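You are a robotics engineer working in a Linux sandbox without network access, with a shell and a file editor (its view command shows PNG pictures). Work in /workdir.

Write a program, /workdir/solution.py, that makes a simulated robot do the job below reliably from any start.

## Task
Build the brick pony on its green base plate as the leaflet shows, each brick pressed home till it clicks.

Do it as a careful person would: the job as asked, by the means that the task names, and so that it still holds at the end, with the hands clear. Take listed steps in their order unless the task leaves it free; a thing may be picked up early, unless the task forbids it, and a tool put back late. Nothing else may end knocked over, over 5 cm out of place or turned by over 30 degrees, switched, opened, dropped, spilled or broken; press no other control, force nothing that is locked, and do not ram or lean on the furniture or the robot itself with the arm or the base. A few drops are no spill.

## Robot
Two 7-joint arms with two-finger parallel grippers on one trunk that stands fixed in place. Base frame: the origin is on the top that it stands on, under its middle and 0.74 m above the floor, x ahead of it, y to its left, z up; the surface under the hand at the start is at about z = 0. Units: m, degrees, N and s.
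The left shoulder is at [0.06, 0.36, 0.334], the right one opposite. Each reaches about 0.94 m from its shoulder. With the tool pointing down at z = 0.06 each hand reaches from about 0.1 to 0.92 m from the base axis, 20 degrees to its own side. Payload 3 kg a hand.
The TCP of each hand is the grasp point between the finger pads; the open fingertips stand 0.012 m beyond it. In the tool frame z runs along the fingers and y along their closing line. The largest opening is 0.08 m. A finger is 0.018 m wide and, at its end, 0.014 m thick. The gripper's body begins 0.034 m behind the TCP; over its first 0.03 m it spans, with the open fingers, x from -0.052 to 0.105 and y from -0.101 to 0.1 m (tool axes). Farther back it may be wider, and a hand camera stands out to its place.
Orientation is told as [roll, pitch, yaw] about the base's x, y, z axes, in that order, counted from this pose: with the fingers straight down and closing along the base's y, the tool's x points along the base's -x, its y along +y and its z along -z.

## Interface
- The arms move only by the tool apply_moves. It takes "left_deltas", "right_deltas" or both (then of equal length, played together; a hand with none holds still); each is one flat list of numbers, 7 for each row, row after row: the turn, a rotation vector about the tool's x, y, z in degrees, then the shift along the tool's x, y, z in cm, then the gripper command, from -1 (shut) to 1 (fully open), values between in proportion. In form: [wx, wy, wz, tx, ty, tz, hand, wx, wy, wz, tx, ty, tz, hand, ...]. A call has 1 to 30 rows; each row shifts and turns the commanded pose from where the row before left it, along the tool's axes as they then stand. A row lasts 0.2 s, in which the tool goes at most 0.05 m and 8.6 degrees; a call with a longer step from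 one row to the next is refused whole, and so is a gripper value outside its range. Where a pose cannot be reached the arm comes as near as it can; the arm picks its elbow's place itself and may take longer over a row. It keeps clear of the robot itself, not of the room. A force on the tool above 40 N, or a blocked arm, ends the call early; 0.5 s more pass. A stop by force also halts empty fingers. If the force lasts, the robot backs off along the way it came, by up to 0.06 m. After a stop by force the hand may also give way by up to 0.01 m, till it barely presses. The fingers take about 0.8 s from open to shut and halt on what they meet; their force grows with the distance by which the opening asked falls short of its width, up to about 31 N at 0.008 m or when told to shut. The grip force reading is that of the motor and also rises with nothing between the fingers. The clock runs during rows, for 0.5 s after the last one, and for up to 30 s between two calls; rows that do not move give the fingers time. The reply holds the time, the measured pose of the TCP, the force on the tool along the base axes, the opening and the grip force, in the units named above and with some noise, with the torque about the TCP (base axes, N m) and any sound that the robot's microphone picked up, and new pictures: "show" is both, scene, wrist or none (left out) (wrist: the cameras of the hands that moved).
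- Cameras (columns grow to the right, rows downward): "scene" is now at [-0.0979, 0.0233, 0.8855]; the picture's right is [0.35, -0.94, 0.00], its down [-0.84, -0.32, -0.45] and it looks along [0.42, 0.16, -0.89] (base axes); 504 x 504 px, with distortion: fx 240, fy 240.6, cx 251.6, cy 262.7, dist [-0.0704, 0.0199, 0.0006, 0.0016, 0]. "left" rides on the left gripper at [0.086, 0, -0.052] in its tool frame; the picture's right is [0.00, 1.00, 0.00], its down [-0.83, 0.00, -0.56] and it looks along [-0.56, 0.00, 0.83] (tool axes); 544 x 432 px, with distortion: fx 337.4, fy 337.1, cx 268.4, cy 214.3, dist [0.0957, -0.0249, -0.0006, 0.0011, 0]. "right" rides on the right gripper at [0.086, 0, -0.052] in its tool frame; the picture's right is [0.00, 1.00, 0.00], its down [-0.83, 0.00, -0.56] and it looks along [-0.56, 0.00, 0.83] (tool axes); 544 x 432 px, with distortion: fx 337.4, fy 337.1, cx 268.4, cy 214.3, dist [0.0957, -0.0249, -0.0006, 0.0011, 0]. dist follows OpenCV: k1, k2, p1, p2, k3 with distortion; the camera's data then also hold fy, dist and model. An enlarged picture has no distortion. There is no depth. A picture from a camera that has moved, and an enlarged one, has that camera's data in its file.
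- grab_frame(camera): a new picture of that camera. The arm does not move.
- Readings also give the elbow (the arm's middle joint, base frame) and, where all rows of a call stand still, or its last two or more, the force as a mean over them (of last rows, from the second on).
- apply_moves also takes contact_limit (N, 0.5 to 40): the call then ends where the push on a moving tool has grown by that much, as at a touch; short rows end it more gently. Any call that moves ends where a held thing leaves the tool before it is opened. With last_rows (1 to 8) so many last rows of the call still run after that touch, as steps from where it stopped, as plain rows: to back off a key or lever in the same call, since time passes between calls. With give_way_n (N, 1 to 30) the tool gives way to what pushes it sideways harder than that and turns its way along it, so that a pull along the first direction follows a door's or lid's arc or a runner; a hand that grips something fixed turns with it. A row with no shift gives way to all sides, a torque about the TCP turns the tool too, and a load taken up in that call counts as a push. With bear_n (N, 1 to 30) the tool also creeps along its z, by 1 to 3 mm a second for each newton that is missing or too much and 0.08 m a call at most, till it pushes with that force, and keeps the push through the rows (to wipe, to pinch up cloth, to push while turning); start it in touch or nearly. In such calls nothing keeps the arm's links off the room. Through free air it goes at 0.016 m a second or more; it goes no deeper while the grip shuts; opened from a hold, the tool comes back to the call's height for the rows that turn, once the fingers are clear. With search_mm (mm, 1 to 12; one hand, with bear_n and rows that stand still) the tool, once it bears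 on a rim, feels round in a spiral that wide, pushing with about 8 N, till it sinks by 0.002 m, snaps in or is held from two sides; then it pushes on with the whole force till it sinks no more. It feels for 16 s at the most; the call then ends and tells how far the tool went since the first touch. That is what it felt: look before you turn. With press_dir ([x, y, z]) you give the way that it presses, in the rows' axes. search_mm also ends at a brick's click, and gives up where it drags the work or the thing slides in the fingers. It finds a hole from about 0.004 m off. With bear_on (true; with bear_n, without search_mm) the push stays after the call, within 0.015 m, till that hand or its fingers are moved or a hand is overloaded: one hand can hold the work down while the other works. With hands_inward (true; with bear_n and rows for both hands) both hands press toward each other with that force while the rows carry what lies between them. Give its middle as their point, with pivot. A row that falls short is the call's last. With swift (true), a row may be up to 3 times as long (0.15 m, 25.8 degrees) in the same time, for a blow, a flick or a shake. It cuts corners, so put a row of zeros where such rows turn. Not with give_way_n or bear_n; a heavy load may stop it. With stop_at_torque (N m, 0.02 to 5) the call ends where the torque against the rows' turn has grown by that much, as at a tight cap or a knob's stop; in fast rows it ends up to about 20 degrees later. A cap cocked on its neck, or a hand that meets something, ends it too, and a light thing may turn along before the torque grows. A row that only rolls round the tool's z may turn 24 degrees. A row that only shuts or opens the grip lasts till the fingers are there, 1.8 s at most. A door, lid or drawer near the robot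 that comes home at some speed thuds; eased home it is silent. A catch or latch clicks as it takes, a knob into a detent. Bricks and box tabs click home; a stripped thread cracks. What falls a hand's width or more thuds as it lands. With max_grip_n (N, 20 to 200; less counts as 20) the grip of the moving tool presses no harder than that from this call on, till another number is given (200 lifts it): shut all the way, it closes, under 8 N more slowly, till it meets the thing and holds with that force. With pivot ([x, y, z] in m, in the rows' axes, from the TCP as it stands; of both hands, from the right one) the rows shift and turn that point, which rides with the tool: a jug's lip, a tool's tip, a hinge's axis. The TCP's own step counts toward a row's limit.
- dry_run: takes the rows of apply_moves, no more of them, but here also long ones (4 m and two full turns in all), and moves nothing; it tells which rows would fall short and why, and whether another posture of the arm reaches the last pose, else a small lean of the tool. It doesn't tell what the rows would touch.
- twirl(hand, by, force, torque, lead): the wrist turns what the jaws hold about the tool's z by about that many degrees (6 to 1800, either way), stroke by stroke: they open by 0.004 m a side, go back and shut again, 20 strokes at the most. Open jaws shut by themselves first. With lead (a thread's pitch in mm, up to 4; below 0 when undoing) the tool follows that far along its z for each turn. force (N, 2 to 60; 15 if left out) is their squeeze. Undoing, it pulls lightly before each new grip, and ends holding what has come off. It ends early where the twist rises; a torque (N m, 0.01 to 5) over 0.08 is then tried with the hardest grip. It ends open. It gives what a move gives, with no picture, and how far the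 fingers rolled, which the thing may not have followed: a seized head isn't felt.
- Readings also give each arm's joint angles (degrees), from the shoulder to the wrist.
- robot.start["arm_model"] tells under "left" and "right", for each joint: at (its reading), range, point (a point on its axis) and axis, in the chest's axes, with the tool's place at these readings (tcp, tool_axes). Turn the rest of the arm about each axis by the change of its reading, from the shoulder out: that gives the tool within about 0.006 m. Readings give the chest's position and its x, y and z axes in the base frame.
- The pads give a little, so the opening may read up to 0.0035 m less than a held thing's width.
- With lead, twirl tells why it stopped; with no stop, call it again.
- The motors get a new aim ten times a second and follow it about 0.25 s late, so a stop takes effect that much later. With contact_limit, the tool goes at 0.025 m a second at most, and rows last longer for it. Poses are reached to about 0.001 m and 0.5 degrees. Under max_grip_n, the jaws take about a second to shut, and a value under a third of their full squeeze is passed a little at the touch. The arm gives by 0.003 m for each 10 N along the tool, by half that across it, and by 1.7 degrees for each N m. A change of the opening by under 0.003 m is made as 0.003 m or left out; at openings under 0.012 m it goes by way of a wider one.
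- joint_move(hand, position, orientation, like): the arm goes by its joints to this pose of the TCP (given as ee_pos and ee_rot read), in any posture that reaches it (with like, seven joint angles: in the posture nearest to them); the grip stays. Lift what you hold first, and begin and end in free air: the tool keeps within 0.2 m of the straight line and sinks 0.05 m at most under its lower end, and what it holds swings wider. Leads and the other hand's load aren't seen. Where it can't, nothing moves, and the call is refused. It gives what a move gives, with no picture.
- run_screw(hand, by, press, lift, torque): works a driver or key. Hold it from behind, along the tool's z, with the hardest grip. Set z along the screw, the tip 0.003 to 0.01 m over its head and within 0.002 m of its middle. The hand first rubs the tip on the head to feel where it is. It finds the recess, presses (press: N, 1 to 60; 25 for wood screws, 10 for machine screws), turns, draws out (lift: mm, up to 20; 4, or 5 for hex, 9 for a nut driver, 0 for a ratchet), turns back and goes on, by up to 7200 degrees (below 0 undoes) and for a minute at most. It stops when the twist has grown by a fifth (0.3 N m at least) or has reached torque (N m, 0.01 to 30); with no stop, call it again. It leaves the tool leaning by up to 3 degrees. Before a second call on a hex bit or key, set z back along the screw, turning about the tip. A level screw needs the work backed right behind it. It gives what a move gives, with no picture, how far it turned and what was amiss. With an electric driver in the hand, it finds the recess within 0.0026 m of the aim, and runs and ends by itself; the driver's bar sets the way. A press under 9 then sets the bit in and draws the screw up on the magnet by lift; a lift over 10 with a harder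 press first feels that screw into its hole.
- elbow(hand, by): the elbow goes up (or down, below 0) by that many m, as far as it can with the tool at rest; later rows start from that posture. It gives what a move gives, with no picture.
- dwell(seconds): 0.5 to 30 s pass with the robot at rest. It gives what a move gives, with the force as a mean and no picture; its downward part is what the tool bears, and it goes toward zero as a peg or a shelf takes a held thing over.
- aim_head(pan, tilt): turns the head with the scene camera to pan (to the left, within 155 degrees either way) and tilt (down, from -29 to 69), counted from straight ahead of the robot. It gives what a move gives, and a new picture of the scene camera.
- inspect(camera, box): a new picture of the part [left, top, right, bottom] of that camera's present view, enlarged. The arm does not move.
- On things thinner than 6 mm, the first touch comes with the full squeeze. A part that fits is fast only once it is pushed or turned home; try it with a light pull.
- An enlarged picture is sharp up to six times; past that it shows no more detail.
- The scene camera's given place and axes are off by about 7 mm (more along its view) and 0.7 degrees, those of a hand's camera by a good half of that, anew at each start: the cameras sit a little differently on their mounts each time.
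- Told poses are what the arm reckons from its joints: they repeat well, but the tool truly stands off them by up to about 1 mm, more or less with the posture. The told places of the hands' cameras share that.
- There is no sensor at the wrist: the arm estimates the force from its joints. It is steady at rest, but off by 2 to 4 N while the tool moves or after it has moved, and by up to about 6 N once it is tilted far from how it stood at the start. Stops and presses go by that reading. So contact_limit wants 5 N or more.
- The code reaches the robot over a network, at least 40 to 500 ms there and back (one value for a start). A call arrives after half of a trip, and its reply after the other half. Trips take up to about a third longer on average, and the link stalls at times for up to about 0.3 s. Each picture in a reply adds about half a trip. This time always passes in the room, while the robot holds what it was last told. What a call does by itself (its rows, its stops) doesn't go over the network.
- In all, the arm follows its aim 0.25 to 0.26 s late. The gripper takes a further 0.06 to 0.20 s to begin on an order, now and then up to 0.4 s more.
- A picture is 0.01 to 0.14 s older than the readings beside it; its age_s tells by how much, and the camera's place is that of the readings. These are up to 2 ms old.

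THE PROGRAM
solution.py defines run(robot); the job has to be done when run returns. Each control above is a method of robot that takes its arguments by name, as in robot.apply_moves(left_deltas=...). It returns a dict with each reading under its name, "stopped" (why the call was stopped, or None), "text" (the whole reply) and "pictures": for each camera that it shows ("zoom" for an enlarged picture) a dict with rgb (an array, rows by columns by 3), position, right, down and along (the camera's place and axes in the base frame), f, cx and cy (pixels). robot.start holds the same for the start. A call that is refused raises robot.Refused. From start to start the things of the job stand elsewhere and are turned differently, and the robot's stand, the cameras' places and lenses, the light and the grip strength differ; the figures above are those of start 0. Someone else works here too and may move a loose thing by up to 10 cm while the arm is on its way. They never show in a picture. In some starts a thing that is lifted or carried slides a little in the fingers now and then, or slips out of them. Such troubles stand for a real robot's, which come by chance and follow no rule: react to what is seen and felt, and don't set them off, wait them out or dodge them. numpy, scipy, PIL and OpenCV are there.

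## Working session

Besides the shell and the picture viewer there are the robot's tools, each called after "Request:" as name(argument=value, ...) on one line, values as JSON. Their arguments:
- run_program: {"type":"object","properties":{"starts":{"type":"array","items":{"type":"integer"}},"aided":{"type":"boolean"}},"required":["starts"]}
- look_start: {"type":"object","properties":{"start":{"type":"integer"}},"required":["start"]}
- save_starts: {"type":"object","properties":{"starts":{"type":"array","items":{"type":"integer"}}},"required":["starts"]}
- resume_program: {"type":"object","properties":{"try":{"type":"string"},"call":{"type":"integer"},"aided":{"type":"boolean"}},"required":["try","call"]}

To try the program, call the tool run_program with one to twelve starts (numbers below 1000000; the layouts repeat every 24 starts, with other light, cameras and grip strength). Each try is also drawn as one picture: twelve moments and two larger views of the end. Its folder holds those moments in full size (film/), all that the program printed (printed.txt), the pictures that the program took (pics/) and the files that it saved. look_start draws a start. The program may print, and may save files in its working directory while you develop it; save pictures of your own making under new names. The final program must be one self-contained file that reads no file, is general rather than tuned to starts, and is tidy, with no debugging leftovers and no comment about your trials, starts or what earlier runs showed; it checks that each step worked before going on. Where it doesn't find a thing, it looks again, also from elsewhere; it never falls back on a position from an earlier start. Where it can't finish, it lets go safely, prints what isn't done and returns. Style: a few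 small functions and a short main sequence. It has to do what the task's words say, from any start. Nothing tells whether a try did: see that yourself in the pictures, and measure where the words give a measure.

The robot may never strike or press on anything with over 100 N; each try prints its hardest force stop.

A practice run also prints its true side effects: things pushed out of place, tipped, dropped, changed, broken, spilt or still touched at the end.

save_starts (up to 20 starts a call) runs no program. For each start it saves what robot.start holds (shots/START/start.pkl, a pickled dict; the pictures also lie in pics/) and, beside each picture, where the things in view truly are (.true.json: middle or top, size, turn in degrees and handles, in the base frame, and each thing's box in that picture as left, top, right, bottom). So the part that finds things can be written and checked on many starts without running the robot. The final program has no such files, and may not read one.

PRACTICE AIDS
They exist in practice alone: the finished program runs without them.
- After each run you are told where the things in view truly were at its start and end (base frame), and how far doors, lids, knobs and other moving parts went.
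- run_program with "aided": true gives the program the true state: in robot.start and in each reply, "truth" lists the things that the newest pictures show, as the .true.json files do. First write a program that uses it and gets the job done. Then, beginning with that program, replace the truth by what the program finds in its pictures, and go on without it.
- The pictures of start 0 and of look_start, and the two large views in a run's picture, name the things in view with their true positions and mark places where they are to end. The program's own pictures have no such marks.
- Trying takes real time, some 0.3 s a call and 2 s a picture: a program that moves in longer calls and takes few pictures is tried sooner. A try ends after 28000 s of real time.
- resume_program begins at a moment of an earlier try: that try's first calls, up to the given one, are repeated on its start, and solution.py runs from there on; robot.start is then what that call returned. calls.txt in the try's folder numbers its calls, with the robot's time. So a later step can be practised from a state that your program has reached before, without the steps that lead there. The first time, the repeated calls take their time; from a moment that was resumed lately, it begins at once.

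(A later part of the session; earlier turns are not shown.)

View /workdir/v/show.png

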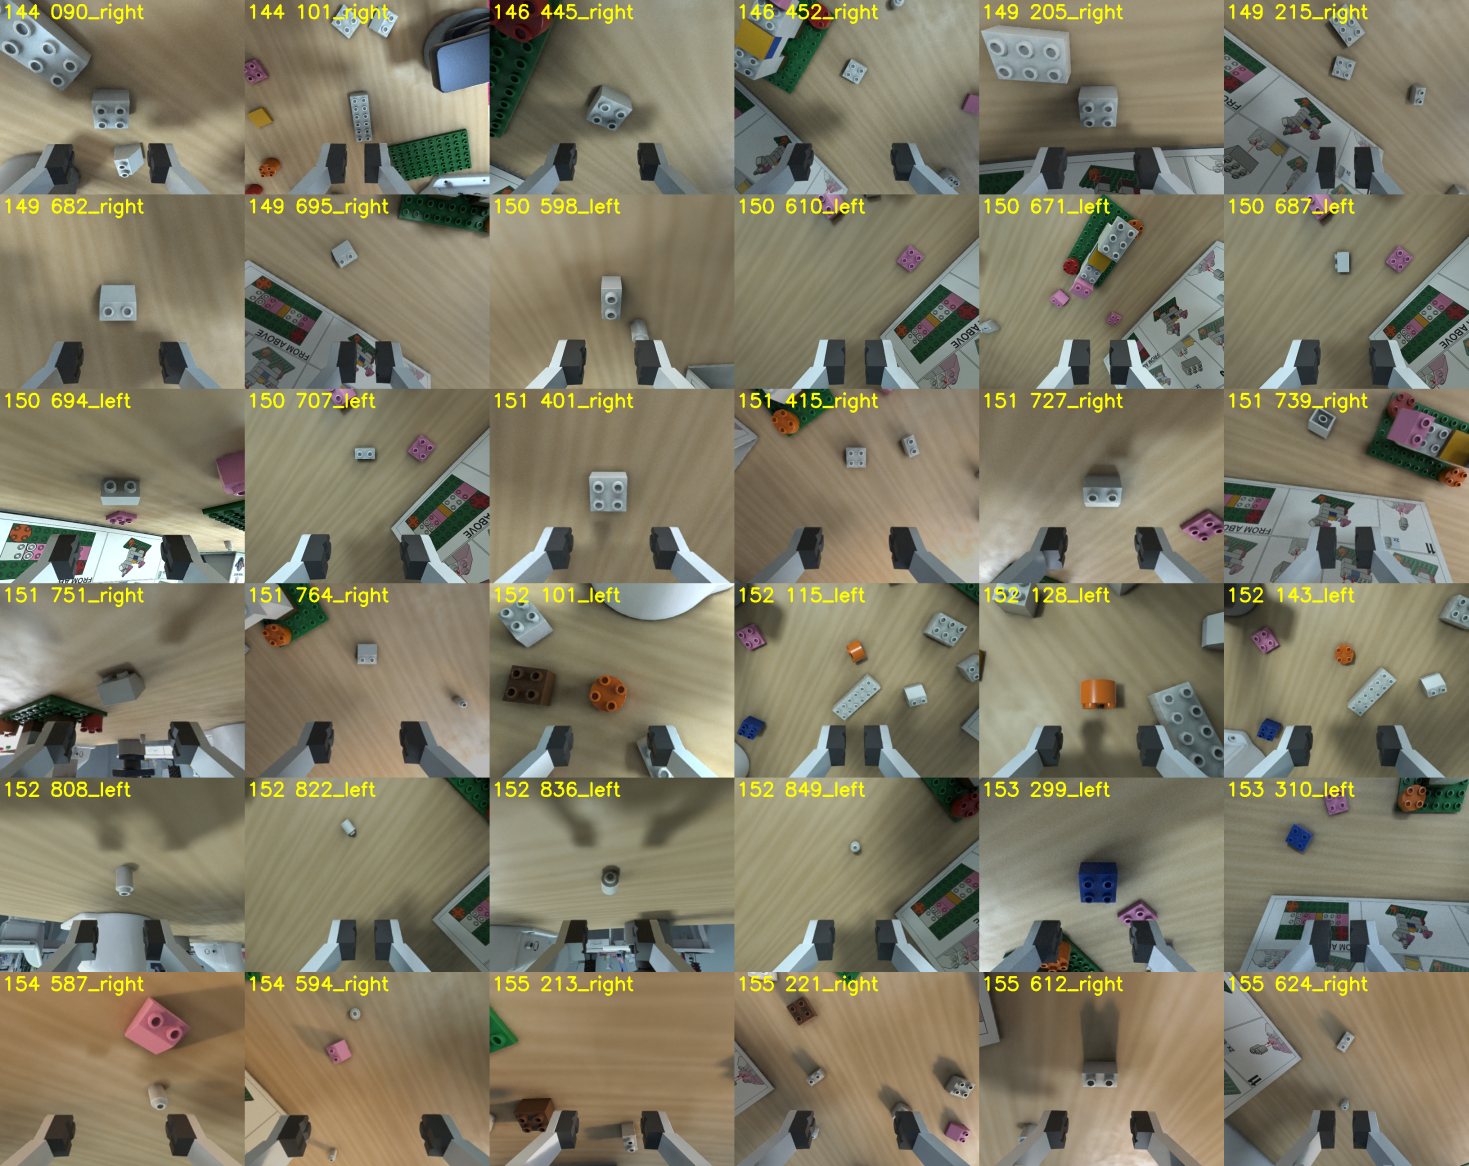

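```bash
cd /workdir && head -5 runs/048_start155/calls.txt | cut -c1-300; wc -l runs/048_start15[45]/calls.txt; cut -d' ' -f3- runs/048_start155/calls.txt | sed -E 's/[-0-9.]+/N/g' | cut -c1-120 | sort | uniq -c | sort -rn | head -30
```

```text
1 0.3 s dry_run
2 6.9 s apply_moves
3 8.2 s elbow
4 8.5 s dry_run
5 15.3 s apply_moves
  710 runs/048_start154/calls.txt
  737 runs/048_start155/calls.txt
 1447 total
    459 s apply_moves
    124 s dry_run
    100 s grab_frame
     29 s inspect
     24 s elbow
      1 s aim_head
```

```bash
cd /workdir && grep -n -E "^(def |class |    def )" solution.py
```

```text
29:def pose(position=(0, 0, 0), yaw=0.0, pitch=0.0, roll=0.0):
36:def nudge(step):
43:def twist(T):
47:def apply(T, points):
51:def yaw_of(T):
58:def circle(centre, radius, count):
64:def segment(a, b, spacing=0.002, normal=(0, 0, 0)):
71:def prism(centre, hx, hy, height, round_=False):
79:def studs(shape):
85:def model_of(edges, solids=np.zeros((0, 18, 4))):
89:def polygon(corners, spacing=0.002):
93:def shape_model(shape):
112:def underside(shape):
120:def flanks(shape):
128:def part_of(model, keep):
132:def moved(model, T):
136:def joined(models):
140:def in_sight(points, eye, solids):
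152:def camera_of(picture):
158:class View:
161:    def __init__(self, picture, camera, blockers=(), faintest=0.0):
171:    def project(self, points):
180:    def back(self, pixels, z):
186:    def inside(self, pixels, margin=3):
189:    def edges(self, model, T):
195:    def scale(self, point):
200:def evidence(field, at, normals):
206:def sample(image, pixels):
213:def visible(view, model, T, blockers=()):
225:def nearest_edges(view, at, normals, reach):
243:def fit(view, model, T, slack=ON_TABLE, reach=(4, 3, 2, 2, 1.5, 1.5)):
259:def support(view, model, T):
264:def search(view, model, T, radius, turns=(0,), blockers=(), step=0.001):
282:def settle(view, model, T, slack=ON_TABLE, blockers=()):
290:def track(view, model, guesses, radius, turns=(0,), slack=ON_TABLE, blockers=()):
321:class Found:
329:def symmetry(shape):
334:def rests(name):
352:def tint(log):
357:def colour_map(view):
371:def outline(view, name, T):
377:def identify(view, colour, blob, upset):
397:def covered(view, solids):
405:def blind_parts(view):
410:def blobs(colours, colour, gap=3):
421:def on_green(view, blob):
428:def detect(view, upset, backdrop):
436:def plate_guesses(view):
445:def leaflet_model():
454:def pads_model(gap):
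466:def find_leaflet(view, known=None):
468:    def shown(T):
486:class Trouble(Exception):
490:def row(change):
494:class Chain:
497:    def __init__(self, start, side):
505:    def forward(self, joints):
518:    def solve(self, goals, joints, rounds=20):
531:class Arm:
532:    def __init__(self, robot, side, sounds):
539:    def read(self, reply):
545:    def listen(self, reply):
549:    def bearing(self, points):
554:    def natural(self, hands, swing=0):
563:    def rows(self, way, stride=0.04):
573:    def deltas(self, rows):
576:    def send(self, rows, **options):
586:    def can_follow(self, way):
591:    def move(self, *way, stride=0.04, **options):
602:    def shift(self, offset, turn=0.0):
607:    def raise_elbow(self, joints):
613:    def grip(self, opening):
618:    def look(self):
628:class Step:
636:def step(colour, shape, column, row, level, studs=4, hold=0.0, turn=0):
660:def post(x, y, radius, height):
680:def fingers(opening):
685:def placed(hands, balls):
690:def room(balls, solids):
698:def apart(balls, others):
703:def arm_balls(chain, joints):
715:def solid(shape, T):
721:def corners(shape, T):
732:def backed(hands, distance=0.05):
736:def raised(hands, height):
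740:class Bench:
743:    def __init__(self, robot):
757:    def upright(self):
764:    def unclicked(self):
768:    def height(self):
771:    def pony(self):
774:    def parts(self, but=None, steps=None):
781:    def things(self, but=None, steps=None):
784:    def parking(self, arm):
787:    def clearances(self, arm, joints, things, opening, load=np.zeros((0, 4))):
797:    def reach(self, arm, hands, things=(), opening=0.04, back=(0.05, 0.02, 0)):
817:    def route(self, arm, joints, height, detour):
827:    def rate(self, arm, joints, height, detour, caution):
840:    def travel(self, arm, goal, joints=None):
847:    def park(self, arm):
851:    def find_route(self, arm, joints, caution):
866:    def fly(self, arm, goal, joints=None):
890:def within_reach(bench, arm, hands):
896:def outlooks(bench, arm, attempt):
905:def looks(bench, outlooks):
913:def close_looks(bench, point, distance, arms=None):
920:def looks_round(bench, point, distance):
927:def far_looks(bench, near, arms, first=0):
934:def overlap(a, b):
938:def merged(pieces):
947:def alike(piece):
952:def level(T):
956:def find_pads(views, pads):
966:def calibrate(arm, views):
979:def kind(piece):
983:def missing(bench):
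988:def surplus(bench):
992:def note_plate(bench, view):
1004:def sight_plate(bench, view, lifts=(0,), blockers=()):
1014:def backdrop(bench, view):
1019:def credible(bench, piece):
1025:def note(bench, view):
1035:def sight_piece(view, piece, T, least):
1044:def confirm(bench, piece):
1056:def find_pieces(bench, views):
1068:def find_strays(bench, near):
1074:def colour_votes(bench, view, colour):
1083:def stray_points(bench, views, colour, centre):
1096:def find_plate(bench, near, arms):
1098:    def shows(views):
1108:def scene_picture(bench):
1113:def note_leaflet(bench, picture, known=None):
1118:def calibrate_scene(bench, picture, middle):
1128:def survey(bench):
1155:def grip_height(shape):
1159:def lowest(lean):
1164:def holds(step):
1170:def width(shape, hold):
1174:def penalty(bench, arm, hand):
1180:def direct_takes(bench, step, piece, things):
1197:def uprightness(shape, T):
1202:def release(piece, tip=True):
1213:def tips(piece):
1217:def loose_holds(piece):
1236:def loose_takes(bench, piece, things):
1249:def best(takes):
1253:def colour_of(view, piece):
1260:def approach(bench, take):
1266:def seize(bench, take):
1280:def pick(bench, take):
1293:def free_spots(bench, things):
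1301:def handy(bench, piece, things):
1310:def releases(bench, arm, piece, things, tip):
1323:def parking_for(bench, arm, piece, things):
1335:def set_down(bench, arm, avoid=()):
1355:def obstacles(bench, piece):
1364:def relay(bench, pieces, avoid=()):
1377:def stray_takes(bench, colour, shape, points):
1396:def fish_out(bench, centre):
1411:def workable(bench, plate):
1419:def pushes(bench):
1429:def slides(bench, ways, shift, things):
1443:def touch_down(arm, hand):
1454:def bear(arm, rows, force, **options):
1459:def slide_plate(bench, arm, hand, joints, shift):
1473:def lanes(bench, shut_in):
1485:def move_plate(bench, shut_in=()):
1499:def place_plate(bench):
1504:def clear_round_plate(bench):
1527:def sight_held(bench, arm, view):
1542:def has_slid(bench, arm, view):
1547:def sight_seat(bench, arm, view, step, lifts=(0,)):
1556:def line_up(arm, goal):
1566:def press(bench, arm, seat, limit, share=1):
1583:def ease(arm):
1588:def aside(step):
1594:def lift_off(bench, arm, step, seat, height):
1613:def seat_piece(bench, arm, step):
1632:def mount(bench, arm, step):
1649:def build(bench, step):
1668:def press_again(bench, step):
1692:def mend(bench):
1702:def check_pony(bench):
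1710:def back_off(bench):
1725:def recover(bench):
1739:def persist(bench, job, *arguments):
1756:def run(robot):
```

```bash
cd /workdir; ls runs/048_start155/film runs/048_start154/film; sed -n 531,627p solution.py; sed -n 1249,1410p solution.py
```

```text
runs/048_start154/film:
00_0s.png
01_42s.png
02_92s.png
03_192s.png
04_269s.png
05_333s.png
06_458s.png
07_565s.png
08_782s.png
09_1075s.png
10_1195s.png
11_1340s.png

runs/048_start155/film:
00_0s.png
01_37s.png
02_97s.png
03_154s.png
04_252s.png
05_351s.png
06_543s.png
07_755s.png
08_937s.png
09_1097s.png
10_1351s.png
11_1554s.png
class Arm:
    def __init__(self, robot, side, sounds):
        self.robot, self.side, self.sounds, self.chain = robot, side, sounds, Chain(robot.start, side)
        self.sign = 1 if side == "left" else -1
        self.read(robot.start)
        self.opening, self.load, self.parked, self.way_back = self.gap, None, False, []
        self.camera = inv(self.pose) @ camera_of(robot.start["pictures"][side])

    def read(self, reply):
        told = {key[len(self.side) + 1:]: value for key, value in reply.items() if key.startswith(self.side)}
        self.pose, self.joints = pose(told["ee_pos"], *told["ee_rot"][::-1]), np.radians(told["joint angles"])
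        self.gap, self.force = told["finger_gap"], np.array(told.get("mean force", told["force"]))
        return self.listen(reply)

    def listen(self, reply):
        self.sounds.update(re.findall("click|pop", "".join(re.findall("heard:.*", reply["text"]))))
        return reply

    def bearing(self, points):
        """The direction from the shoulder, in degrees."""
        x, y, _ = (points - self.chain.points[0]).T
        return np.degrees(np.arctan2(y, x))

    def natural(self, hands, swing=0):
        """Rough postures for these poses of the hand, with the elbow up or swung to a side."""
        bearing = self.bearing(hands[:, :3, 3] + 0.2 * hands[:, :3, 2])
        yaw = np.degrees(np.arctan2(-hands[:, 0, 1], hands[:, 1, 1]))
        joints = np.tile([swing, 25.0, -swing, 130, 0, 30, 0], (len(hands), 1))
        joints[:, 0] -= self.sign * bearing
        joints[:, 6] = (self.sign * (yaw - bearing) + 225) % 360 - 225
        return np.radians(joints)

    def rows(self, way, stride=0.04):
        """The rows that lead from the present pose through these poses. Near the table the hand sinks slowly."""
        rows = []
        for start, goal in zip([self.pose] + list(way), way):
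            change = twist(inv(start) @ goal)
            sink = (start[2, 3] - goal[2, 3]) * (goal[2, 3] < 0.24)
            count = int(np.ceil(max(1, norm(change[:3]) / stride, np.degrees(norm(change[3:])) / 8, sink / 0.009)))
            rows += [row(twist(inv(nudge(change * i / count)) @ nudge(change * (i + 1) / count))) for i in range(count)]
        return rows

    def deltas(self, rows):
        return {self.side + "_deltas": [float(value) for each in rows for value in [*each, min(self.opening / 0.04 - 1, 1)]]}

    def send(self, rows, **options):
        for first in range(0, len(rows), 30):
            reply = self.read(self.robot.apply_moves(**self.deltas(rows[first:first + 30]), **options))
            if self.load and (self.gap < 0.003 or "left the tool" in str(reply["stopped"])):
                self.load = None
                raise Trouble("the piece has slipped out of the fingers")
            if reply["stopped"]:
                break
        return reply

    def can_follow(self, way):
        rows = [row(twist(inv(a) @ b)) for a, b in zip([self.pose] + list(way), way)]
        text = self.listen(self.robot.dry_run(**self.deltas(rows)))["text"]
        return "fall short" not in text

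    def move(self, *way, stride=0.04, **options):
        """Go through these poses and come to rest at the last."""
        for poses in (way, way[-1:], way[-1:]):
            stopped = self.send(self.rows(poses, stride) + [STILL], **options)["stopped"]
            miss = twist(inv(self.pose) @ way[-1])
            if norm(miss[:3]) < 0.003 and norm(miss[3:]) < 0.02:
                return
            if stopped:
                break
        raise Trouble(f"the {self.side} hand did not get to its place: {stopped}")

    def shift(self, offset, turn=0.0):
        """Shift the hand's aim along the base axes, sinking a millimetre a row, and turn it about the upright."""
        change, count = np.r_[offset @ self.pose[:3, :3], np.radians(turn) * self.pose[2, :3]], max(1, round(-1000 * offset[2]))
        return self.send([row(change / count)] * count + [STILL])

    def raise_elbow(self, joints):
        """Bring an elbow that has drifted to a side back up to where that posture has it."""
        wanted, actual = self.chain.forward(np.array([joints, self.joints]))[1][:, 3, 2]
        if wanted - actual > 0.008:
            self.read(self.robot.elbow(hand=self.side, by=wanted - actual))

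    def grip(self, opening):
        self.opening = opening
        if self.send([STILL])["stopped"]:
            self.send([STILL])

    def look(self):
        picture, = self.listen(self.robot.grab_frame(camera=self.side))["pictures"].values()
        parts = [prism(np.array([0, sign * (self.gap / 2 + y), z]), 0.0105, half, height) @ inv(self.pose)
                 for sign in (-1, 1) for y, z, half, height in ((0.0075, -0.013, 0.0075, 0.022), (0.018, 0.005, 0.012, 0.035))]
        return View(picture, self.pose @ self.camera, parts)


# ---------------------------------------------------------------- the leaflet's steps

@dataclass(eq=False)
def best(takes):
    return min(takes, key=lambda take: take.cost)


def colour_of(view, piece):
    """The colour of a piece, among those that its shape comes in. Glare can make any of them look white."""
    seen = colour_map(view)[outline(view, piece.shape, piece.pose) & ~blind_parts(view)]
    shares = {colour: np.mean(seen == colour) / (4 if colour == "white" else 1) for colour in KINDS if piece.shape in KINDS[colour]}
    return max(shares, key=lambda colour: shares[colour] + 0.03 * (colour == piece.colour))


def approach(bench, take):
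    bench.failed.append((take.arm, take.pose @ take.hold))
    take.arm.opening = take.opening
    bench.travel(take.arm, backed(take.pose @ take.hold), take.joints)


def seize(bench, take):
    """Come down on a piece, the last bit gently, then grip it and lift it."""
    arm, hand = take.arm, take.piece.pose @ take.hold
    arm.move(*(backed(hand, distance) for distance in (0.03, 0.004, 0.002, 0)), contact_limit=12)
    arm.grip(0)
    bench.loose = [other for other in bench.loose if other is not take.piece]
    if not 0.003 < arm.gap < take.opening - 0.005:
        raise Trouble(f"the fingers missed the {take.piece.colour} piece")
    arm.load = replace(take.piece, pose=pose((inv(arm.pose) @ hand)[:3, 3] * [1, 0, 1]) @ take.held)
    bench.failed.pop()
    bench.doubted.clear()
    arm.move(backed(arm.pose), stride=0.02)


def pick(bench, take):
    approach(bench, take)
    piece, view = take.piece, take.arm.look()
    if not sight_piece(view, piece, take.pose, 0.48 if piece.rest else 0.58):
        bench.loose.remove(piece)
        bench.doubted.append(piece)
        raise Trouble(f"the {piece.colour} piece is not where it was")
    colour, piece.colour = piece.colour, colour_of(view, piece)
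    if colour != piece.colour or not take.arm.can_follow([piece.pose @ take.hold]):
        raise Trouble(f"the {piece.colour} piece has to be taken another way")
    seize(bench, take)


def free_spots(bench, things):
    """Places on the table, the roomiest first."""
    spots = np.array([(x, y, 0.01) for x in np.arange(0.18, 0.47, 0.02) for y in np.arange(-0.34, 0.35, 0.02)])
    free = room(np.c_[spots, np.zeros(len(spots))][:, None], things + bench.upright + FIXTURES)
    order = np.argsort(0.1 * norm(spots - [0.33, 0, 0], axis=1) - np.minimum(free, 0.07))
    return spots[order[free[order] > 0.035]] * [1, 1, 0]


def handy(bench, piece, things):
    """Whether a piece can go straight to its place from where it lies or, if it has tumbled, can be tipped from there."""
    if piece.rest:
        takes = loose_takes(bench, piece, things)
        return bool(takes) and tips(replace(piece, pose=best(takes).held))
    step = next(step for step in STEPS[len(bench.done):] + STEPS if kind(step) == kind(piece))
    return bool(direct_takes(bench, step, piece, things))


def releases(bench, arm, piece, things, tip):
    """The poses and postures in which the hand has room to let go of a held piece, the best first."""
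    spots = free_spots(bench, things)
    for some, turns, margin in ((spots[:120:2], (0, 35, -35, 70, -70), 0.006), (spots, range(-100, 101, 20), 0.002)):
        hands = np.array([pose(spot, arm.bearing(spot) + turn) for spot in some for turn in turns]) @ release(piece, tip)
        slack, joints = bench.reach(arm, hands, things, width(piece.shape, inv(piece.pose)) + 0.016)
        ways = [(hands[i], joints[i]) for i in np.flatnonzero(slack > margin) if not penalty(bench, arm, hands[i])
                and room(corners(piece.shape, hands[i] @ piece.pose)[None], things)[0] > 0.012 + margin]
        if ways:
            break
    return ways


def parking_for(bench, arm, piece, things):
    """Where to let go of a held piece: so that it tips towards upright or, failing that, lies handy for the next grip."""
    ways = releases(bench, arm, piece, things, True) if tips(piece) else []
    if ways:
        return ways[0]
    ways = releases(bench, arm, piece, things, False)
    if not ways:
        raise Trouble("there is no room to set a piece down")
    good = (way for way in ways[:40] + ways[40::8][:30] if handy(bench, replace(piece, pose=way[0] @ piece.pose), things))
    return next(good, ways[bench.dice.integers(len(ways))])


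def set_down(bench, arm, avoid=()):
    piece = arm.load
    hand, joints = parking_for(bench, arm, piece, bench.things(steps=STEPS) + list(avoid))
    bench.failed.append((arm, hand))
    bench.travel(arm, backed(hand), joints)
    arm.send(arm.rows([backed(hand, distance) for distance in np.linspace(0.012, 0, 7)]) + [STILL], contact_limit=12)
    short = norm((arm.pose - hand)[:3, 3])
    if short > 0.025:
        raise Trouble("the piece did not come down on the table")
    bench.failed.pop()
    arm.load = None
    arm.grip(arm.gap + 0.012)
    arm.move(backed(arm.pose), stride=0.02)
    if piece.score and not piece.rest and short < 0.004:
        return bench.loose.append(replace(piece, pose=level(hand @ piece.pose)))
    find_strays(bench, hand[:3, 3])
    if kind(piece) in missing(bench):
        raise Trouble(f"the {piece.colour} piece is not where it was set down")


def obstacles(bench, piece):
    """For some of the best grips on a piece: the loose pieces that are in their way, and the room that they need."""
    for take in sorted(loose_takes(bench, piece, bench.things()[len(bench.loose):]), key=lambda take: take.cost)[:40:5]:
        hands = np.array([backed(take.pose @ take.hold, distance) for distance in (0, 0.02, 0.05)])
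        balls = placed(hands, np.r_[HAND, fingers(take.opening)])
        touched = [other for other in bench.loose if room(balls, [solid(other.shape, other.pose)]).min() < 0.005]
        yield [other for other in touched if other is not piece], [post(*hands[-1, :2, 3], 0.14, FLAT)]


def relay(bench, pieces, avoid=()):
    """Bring one of these pieces to a spot where it can be taken properly, or move a neighbour or the plate out of its way."""
    for group, keep_free in itertools.chain([(pieces, [])], obstacles(bench, pieces[0])):
        takes = [take for piece in group for take in loose_takes(bench, piece, bench.things(piece))]
        if takes:
            take = best(takes)
            pick(bench, take)
            return set_down(bench, take.arm, [*avoid, *keep_free])
    if avoid or norm((pieces[0].pose - bench.plate)[:3, 3]) > 0.2:
        raise Trouble(f"the {pieces[0].colour} piece is out of reach")
    move_plate(bench, pieces[:1])


def stray_takes(bench, colour, shape, points):
    """The ways to grip a piece of which only the room that it takes up is known, with nothing else between the fingers."""
    things, middle = bench.things(), np.median(points[:, 2])
    ways = [(lean, rise, along) for lean in (0, 15, -15, 28, -28, 38, 46) for along in (0, 0.007, -0.007)
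            for rise in (-0.002, 0, 0.002, 0.004, 0.008, 0.012) if middle + rise > lowest(lean) and lean * along >= 0]
    for yaw, arm in itertools.product(range(0, 360, 15), bench.arms if ways else ()):
        low, high = np.percentile(apply(pose(yaw=-yaw), points), (2, 98), 0)
        piece = Found(colour, shape, pose(yaw=yaw) @ pose(np.r_[(low + high)[:2] / 2, low[2]]), 0)
        grips = np.array([pose((along, 0, middle - low[2] + rise), 0, lean) for lean, rise, along in ways])
        for opening in high[1] - low[1] + np.array([0.02, 0.012]):
            slack, joints = bench.reach(arm, piece.pose @ grips, things, opening)
            slack = np.minimum(slack, room(placed(piece.pose @ grips, fingers(0)), things))
            for (lean, rise, along), hold, spare, posture in zip(ways, grips, slack, joints):
                if spare > 0 and opening <= 0.08:
                    cost = 600 * (high[1] - low[1] + rise + abs(along)) - 200 * (opening + min(spare, 0.004)) + abs(lean) / 15
                    cost += penalty(bench, arm, piece.pose @ hold)
                    yield Take(cost, arm, piece, piece.pose, hold, inv(hold), posture, opening)


def fish_out(bench, centre):
    """Find a missing piece that lies askew or on top of something near that point, and put it on the table."""
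    views = list(looks_round(bench, centre, 0.17 + bench.height())) if missing(bench) else []
    for colour, shape in missing(bench) if len(views) > 1 else ():
        points = stray_points(bench, views, colour, centre)
        takes = list(stray_takes(bench, colour, shape, points)) if len(points) > 50 else []
        if takes:
            take = best(takes)
            approach(bench, take)
            seize(bench, take)
            return set_down(bench, take.arm)


# ---------------------------------------------------------------- making room
```

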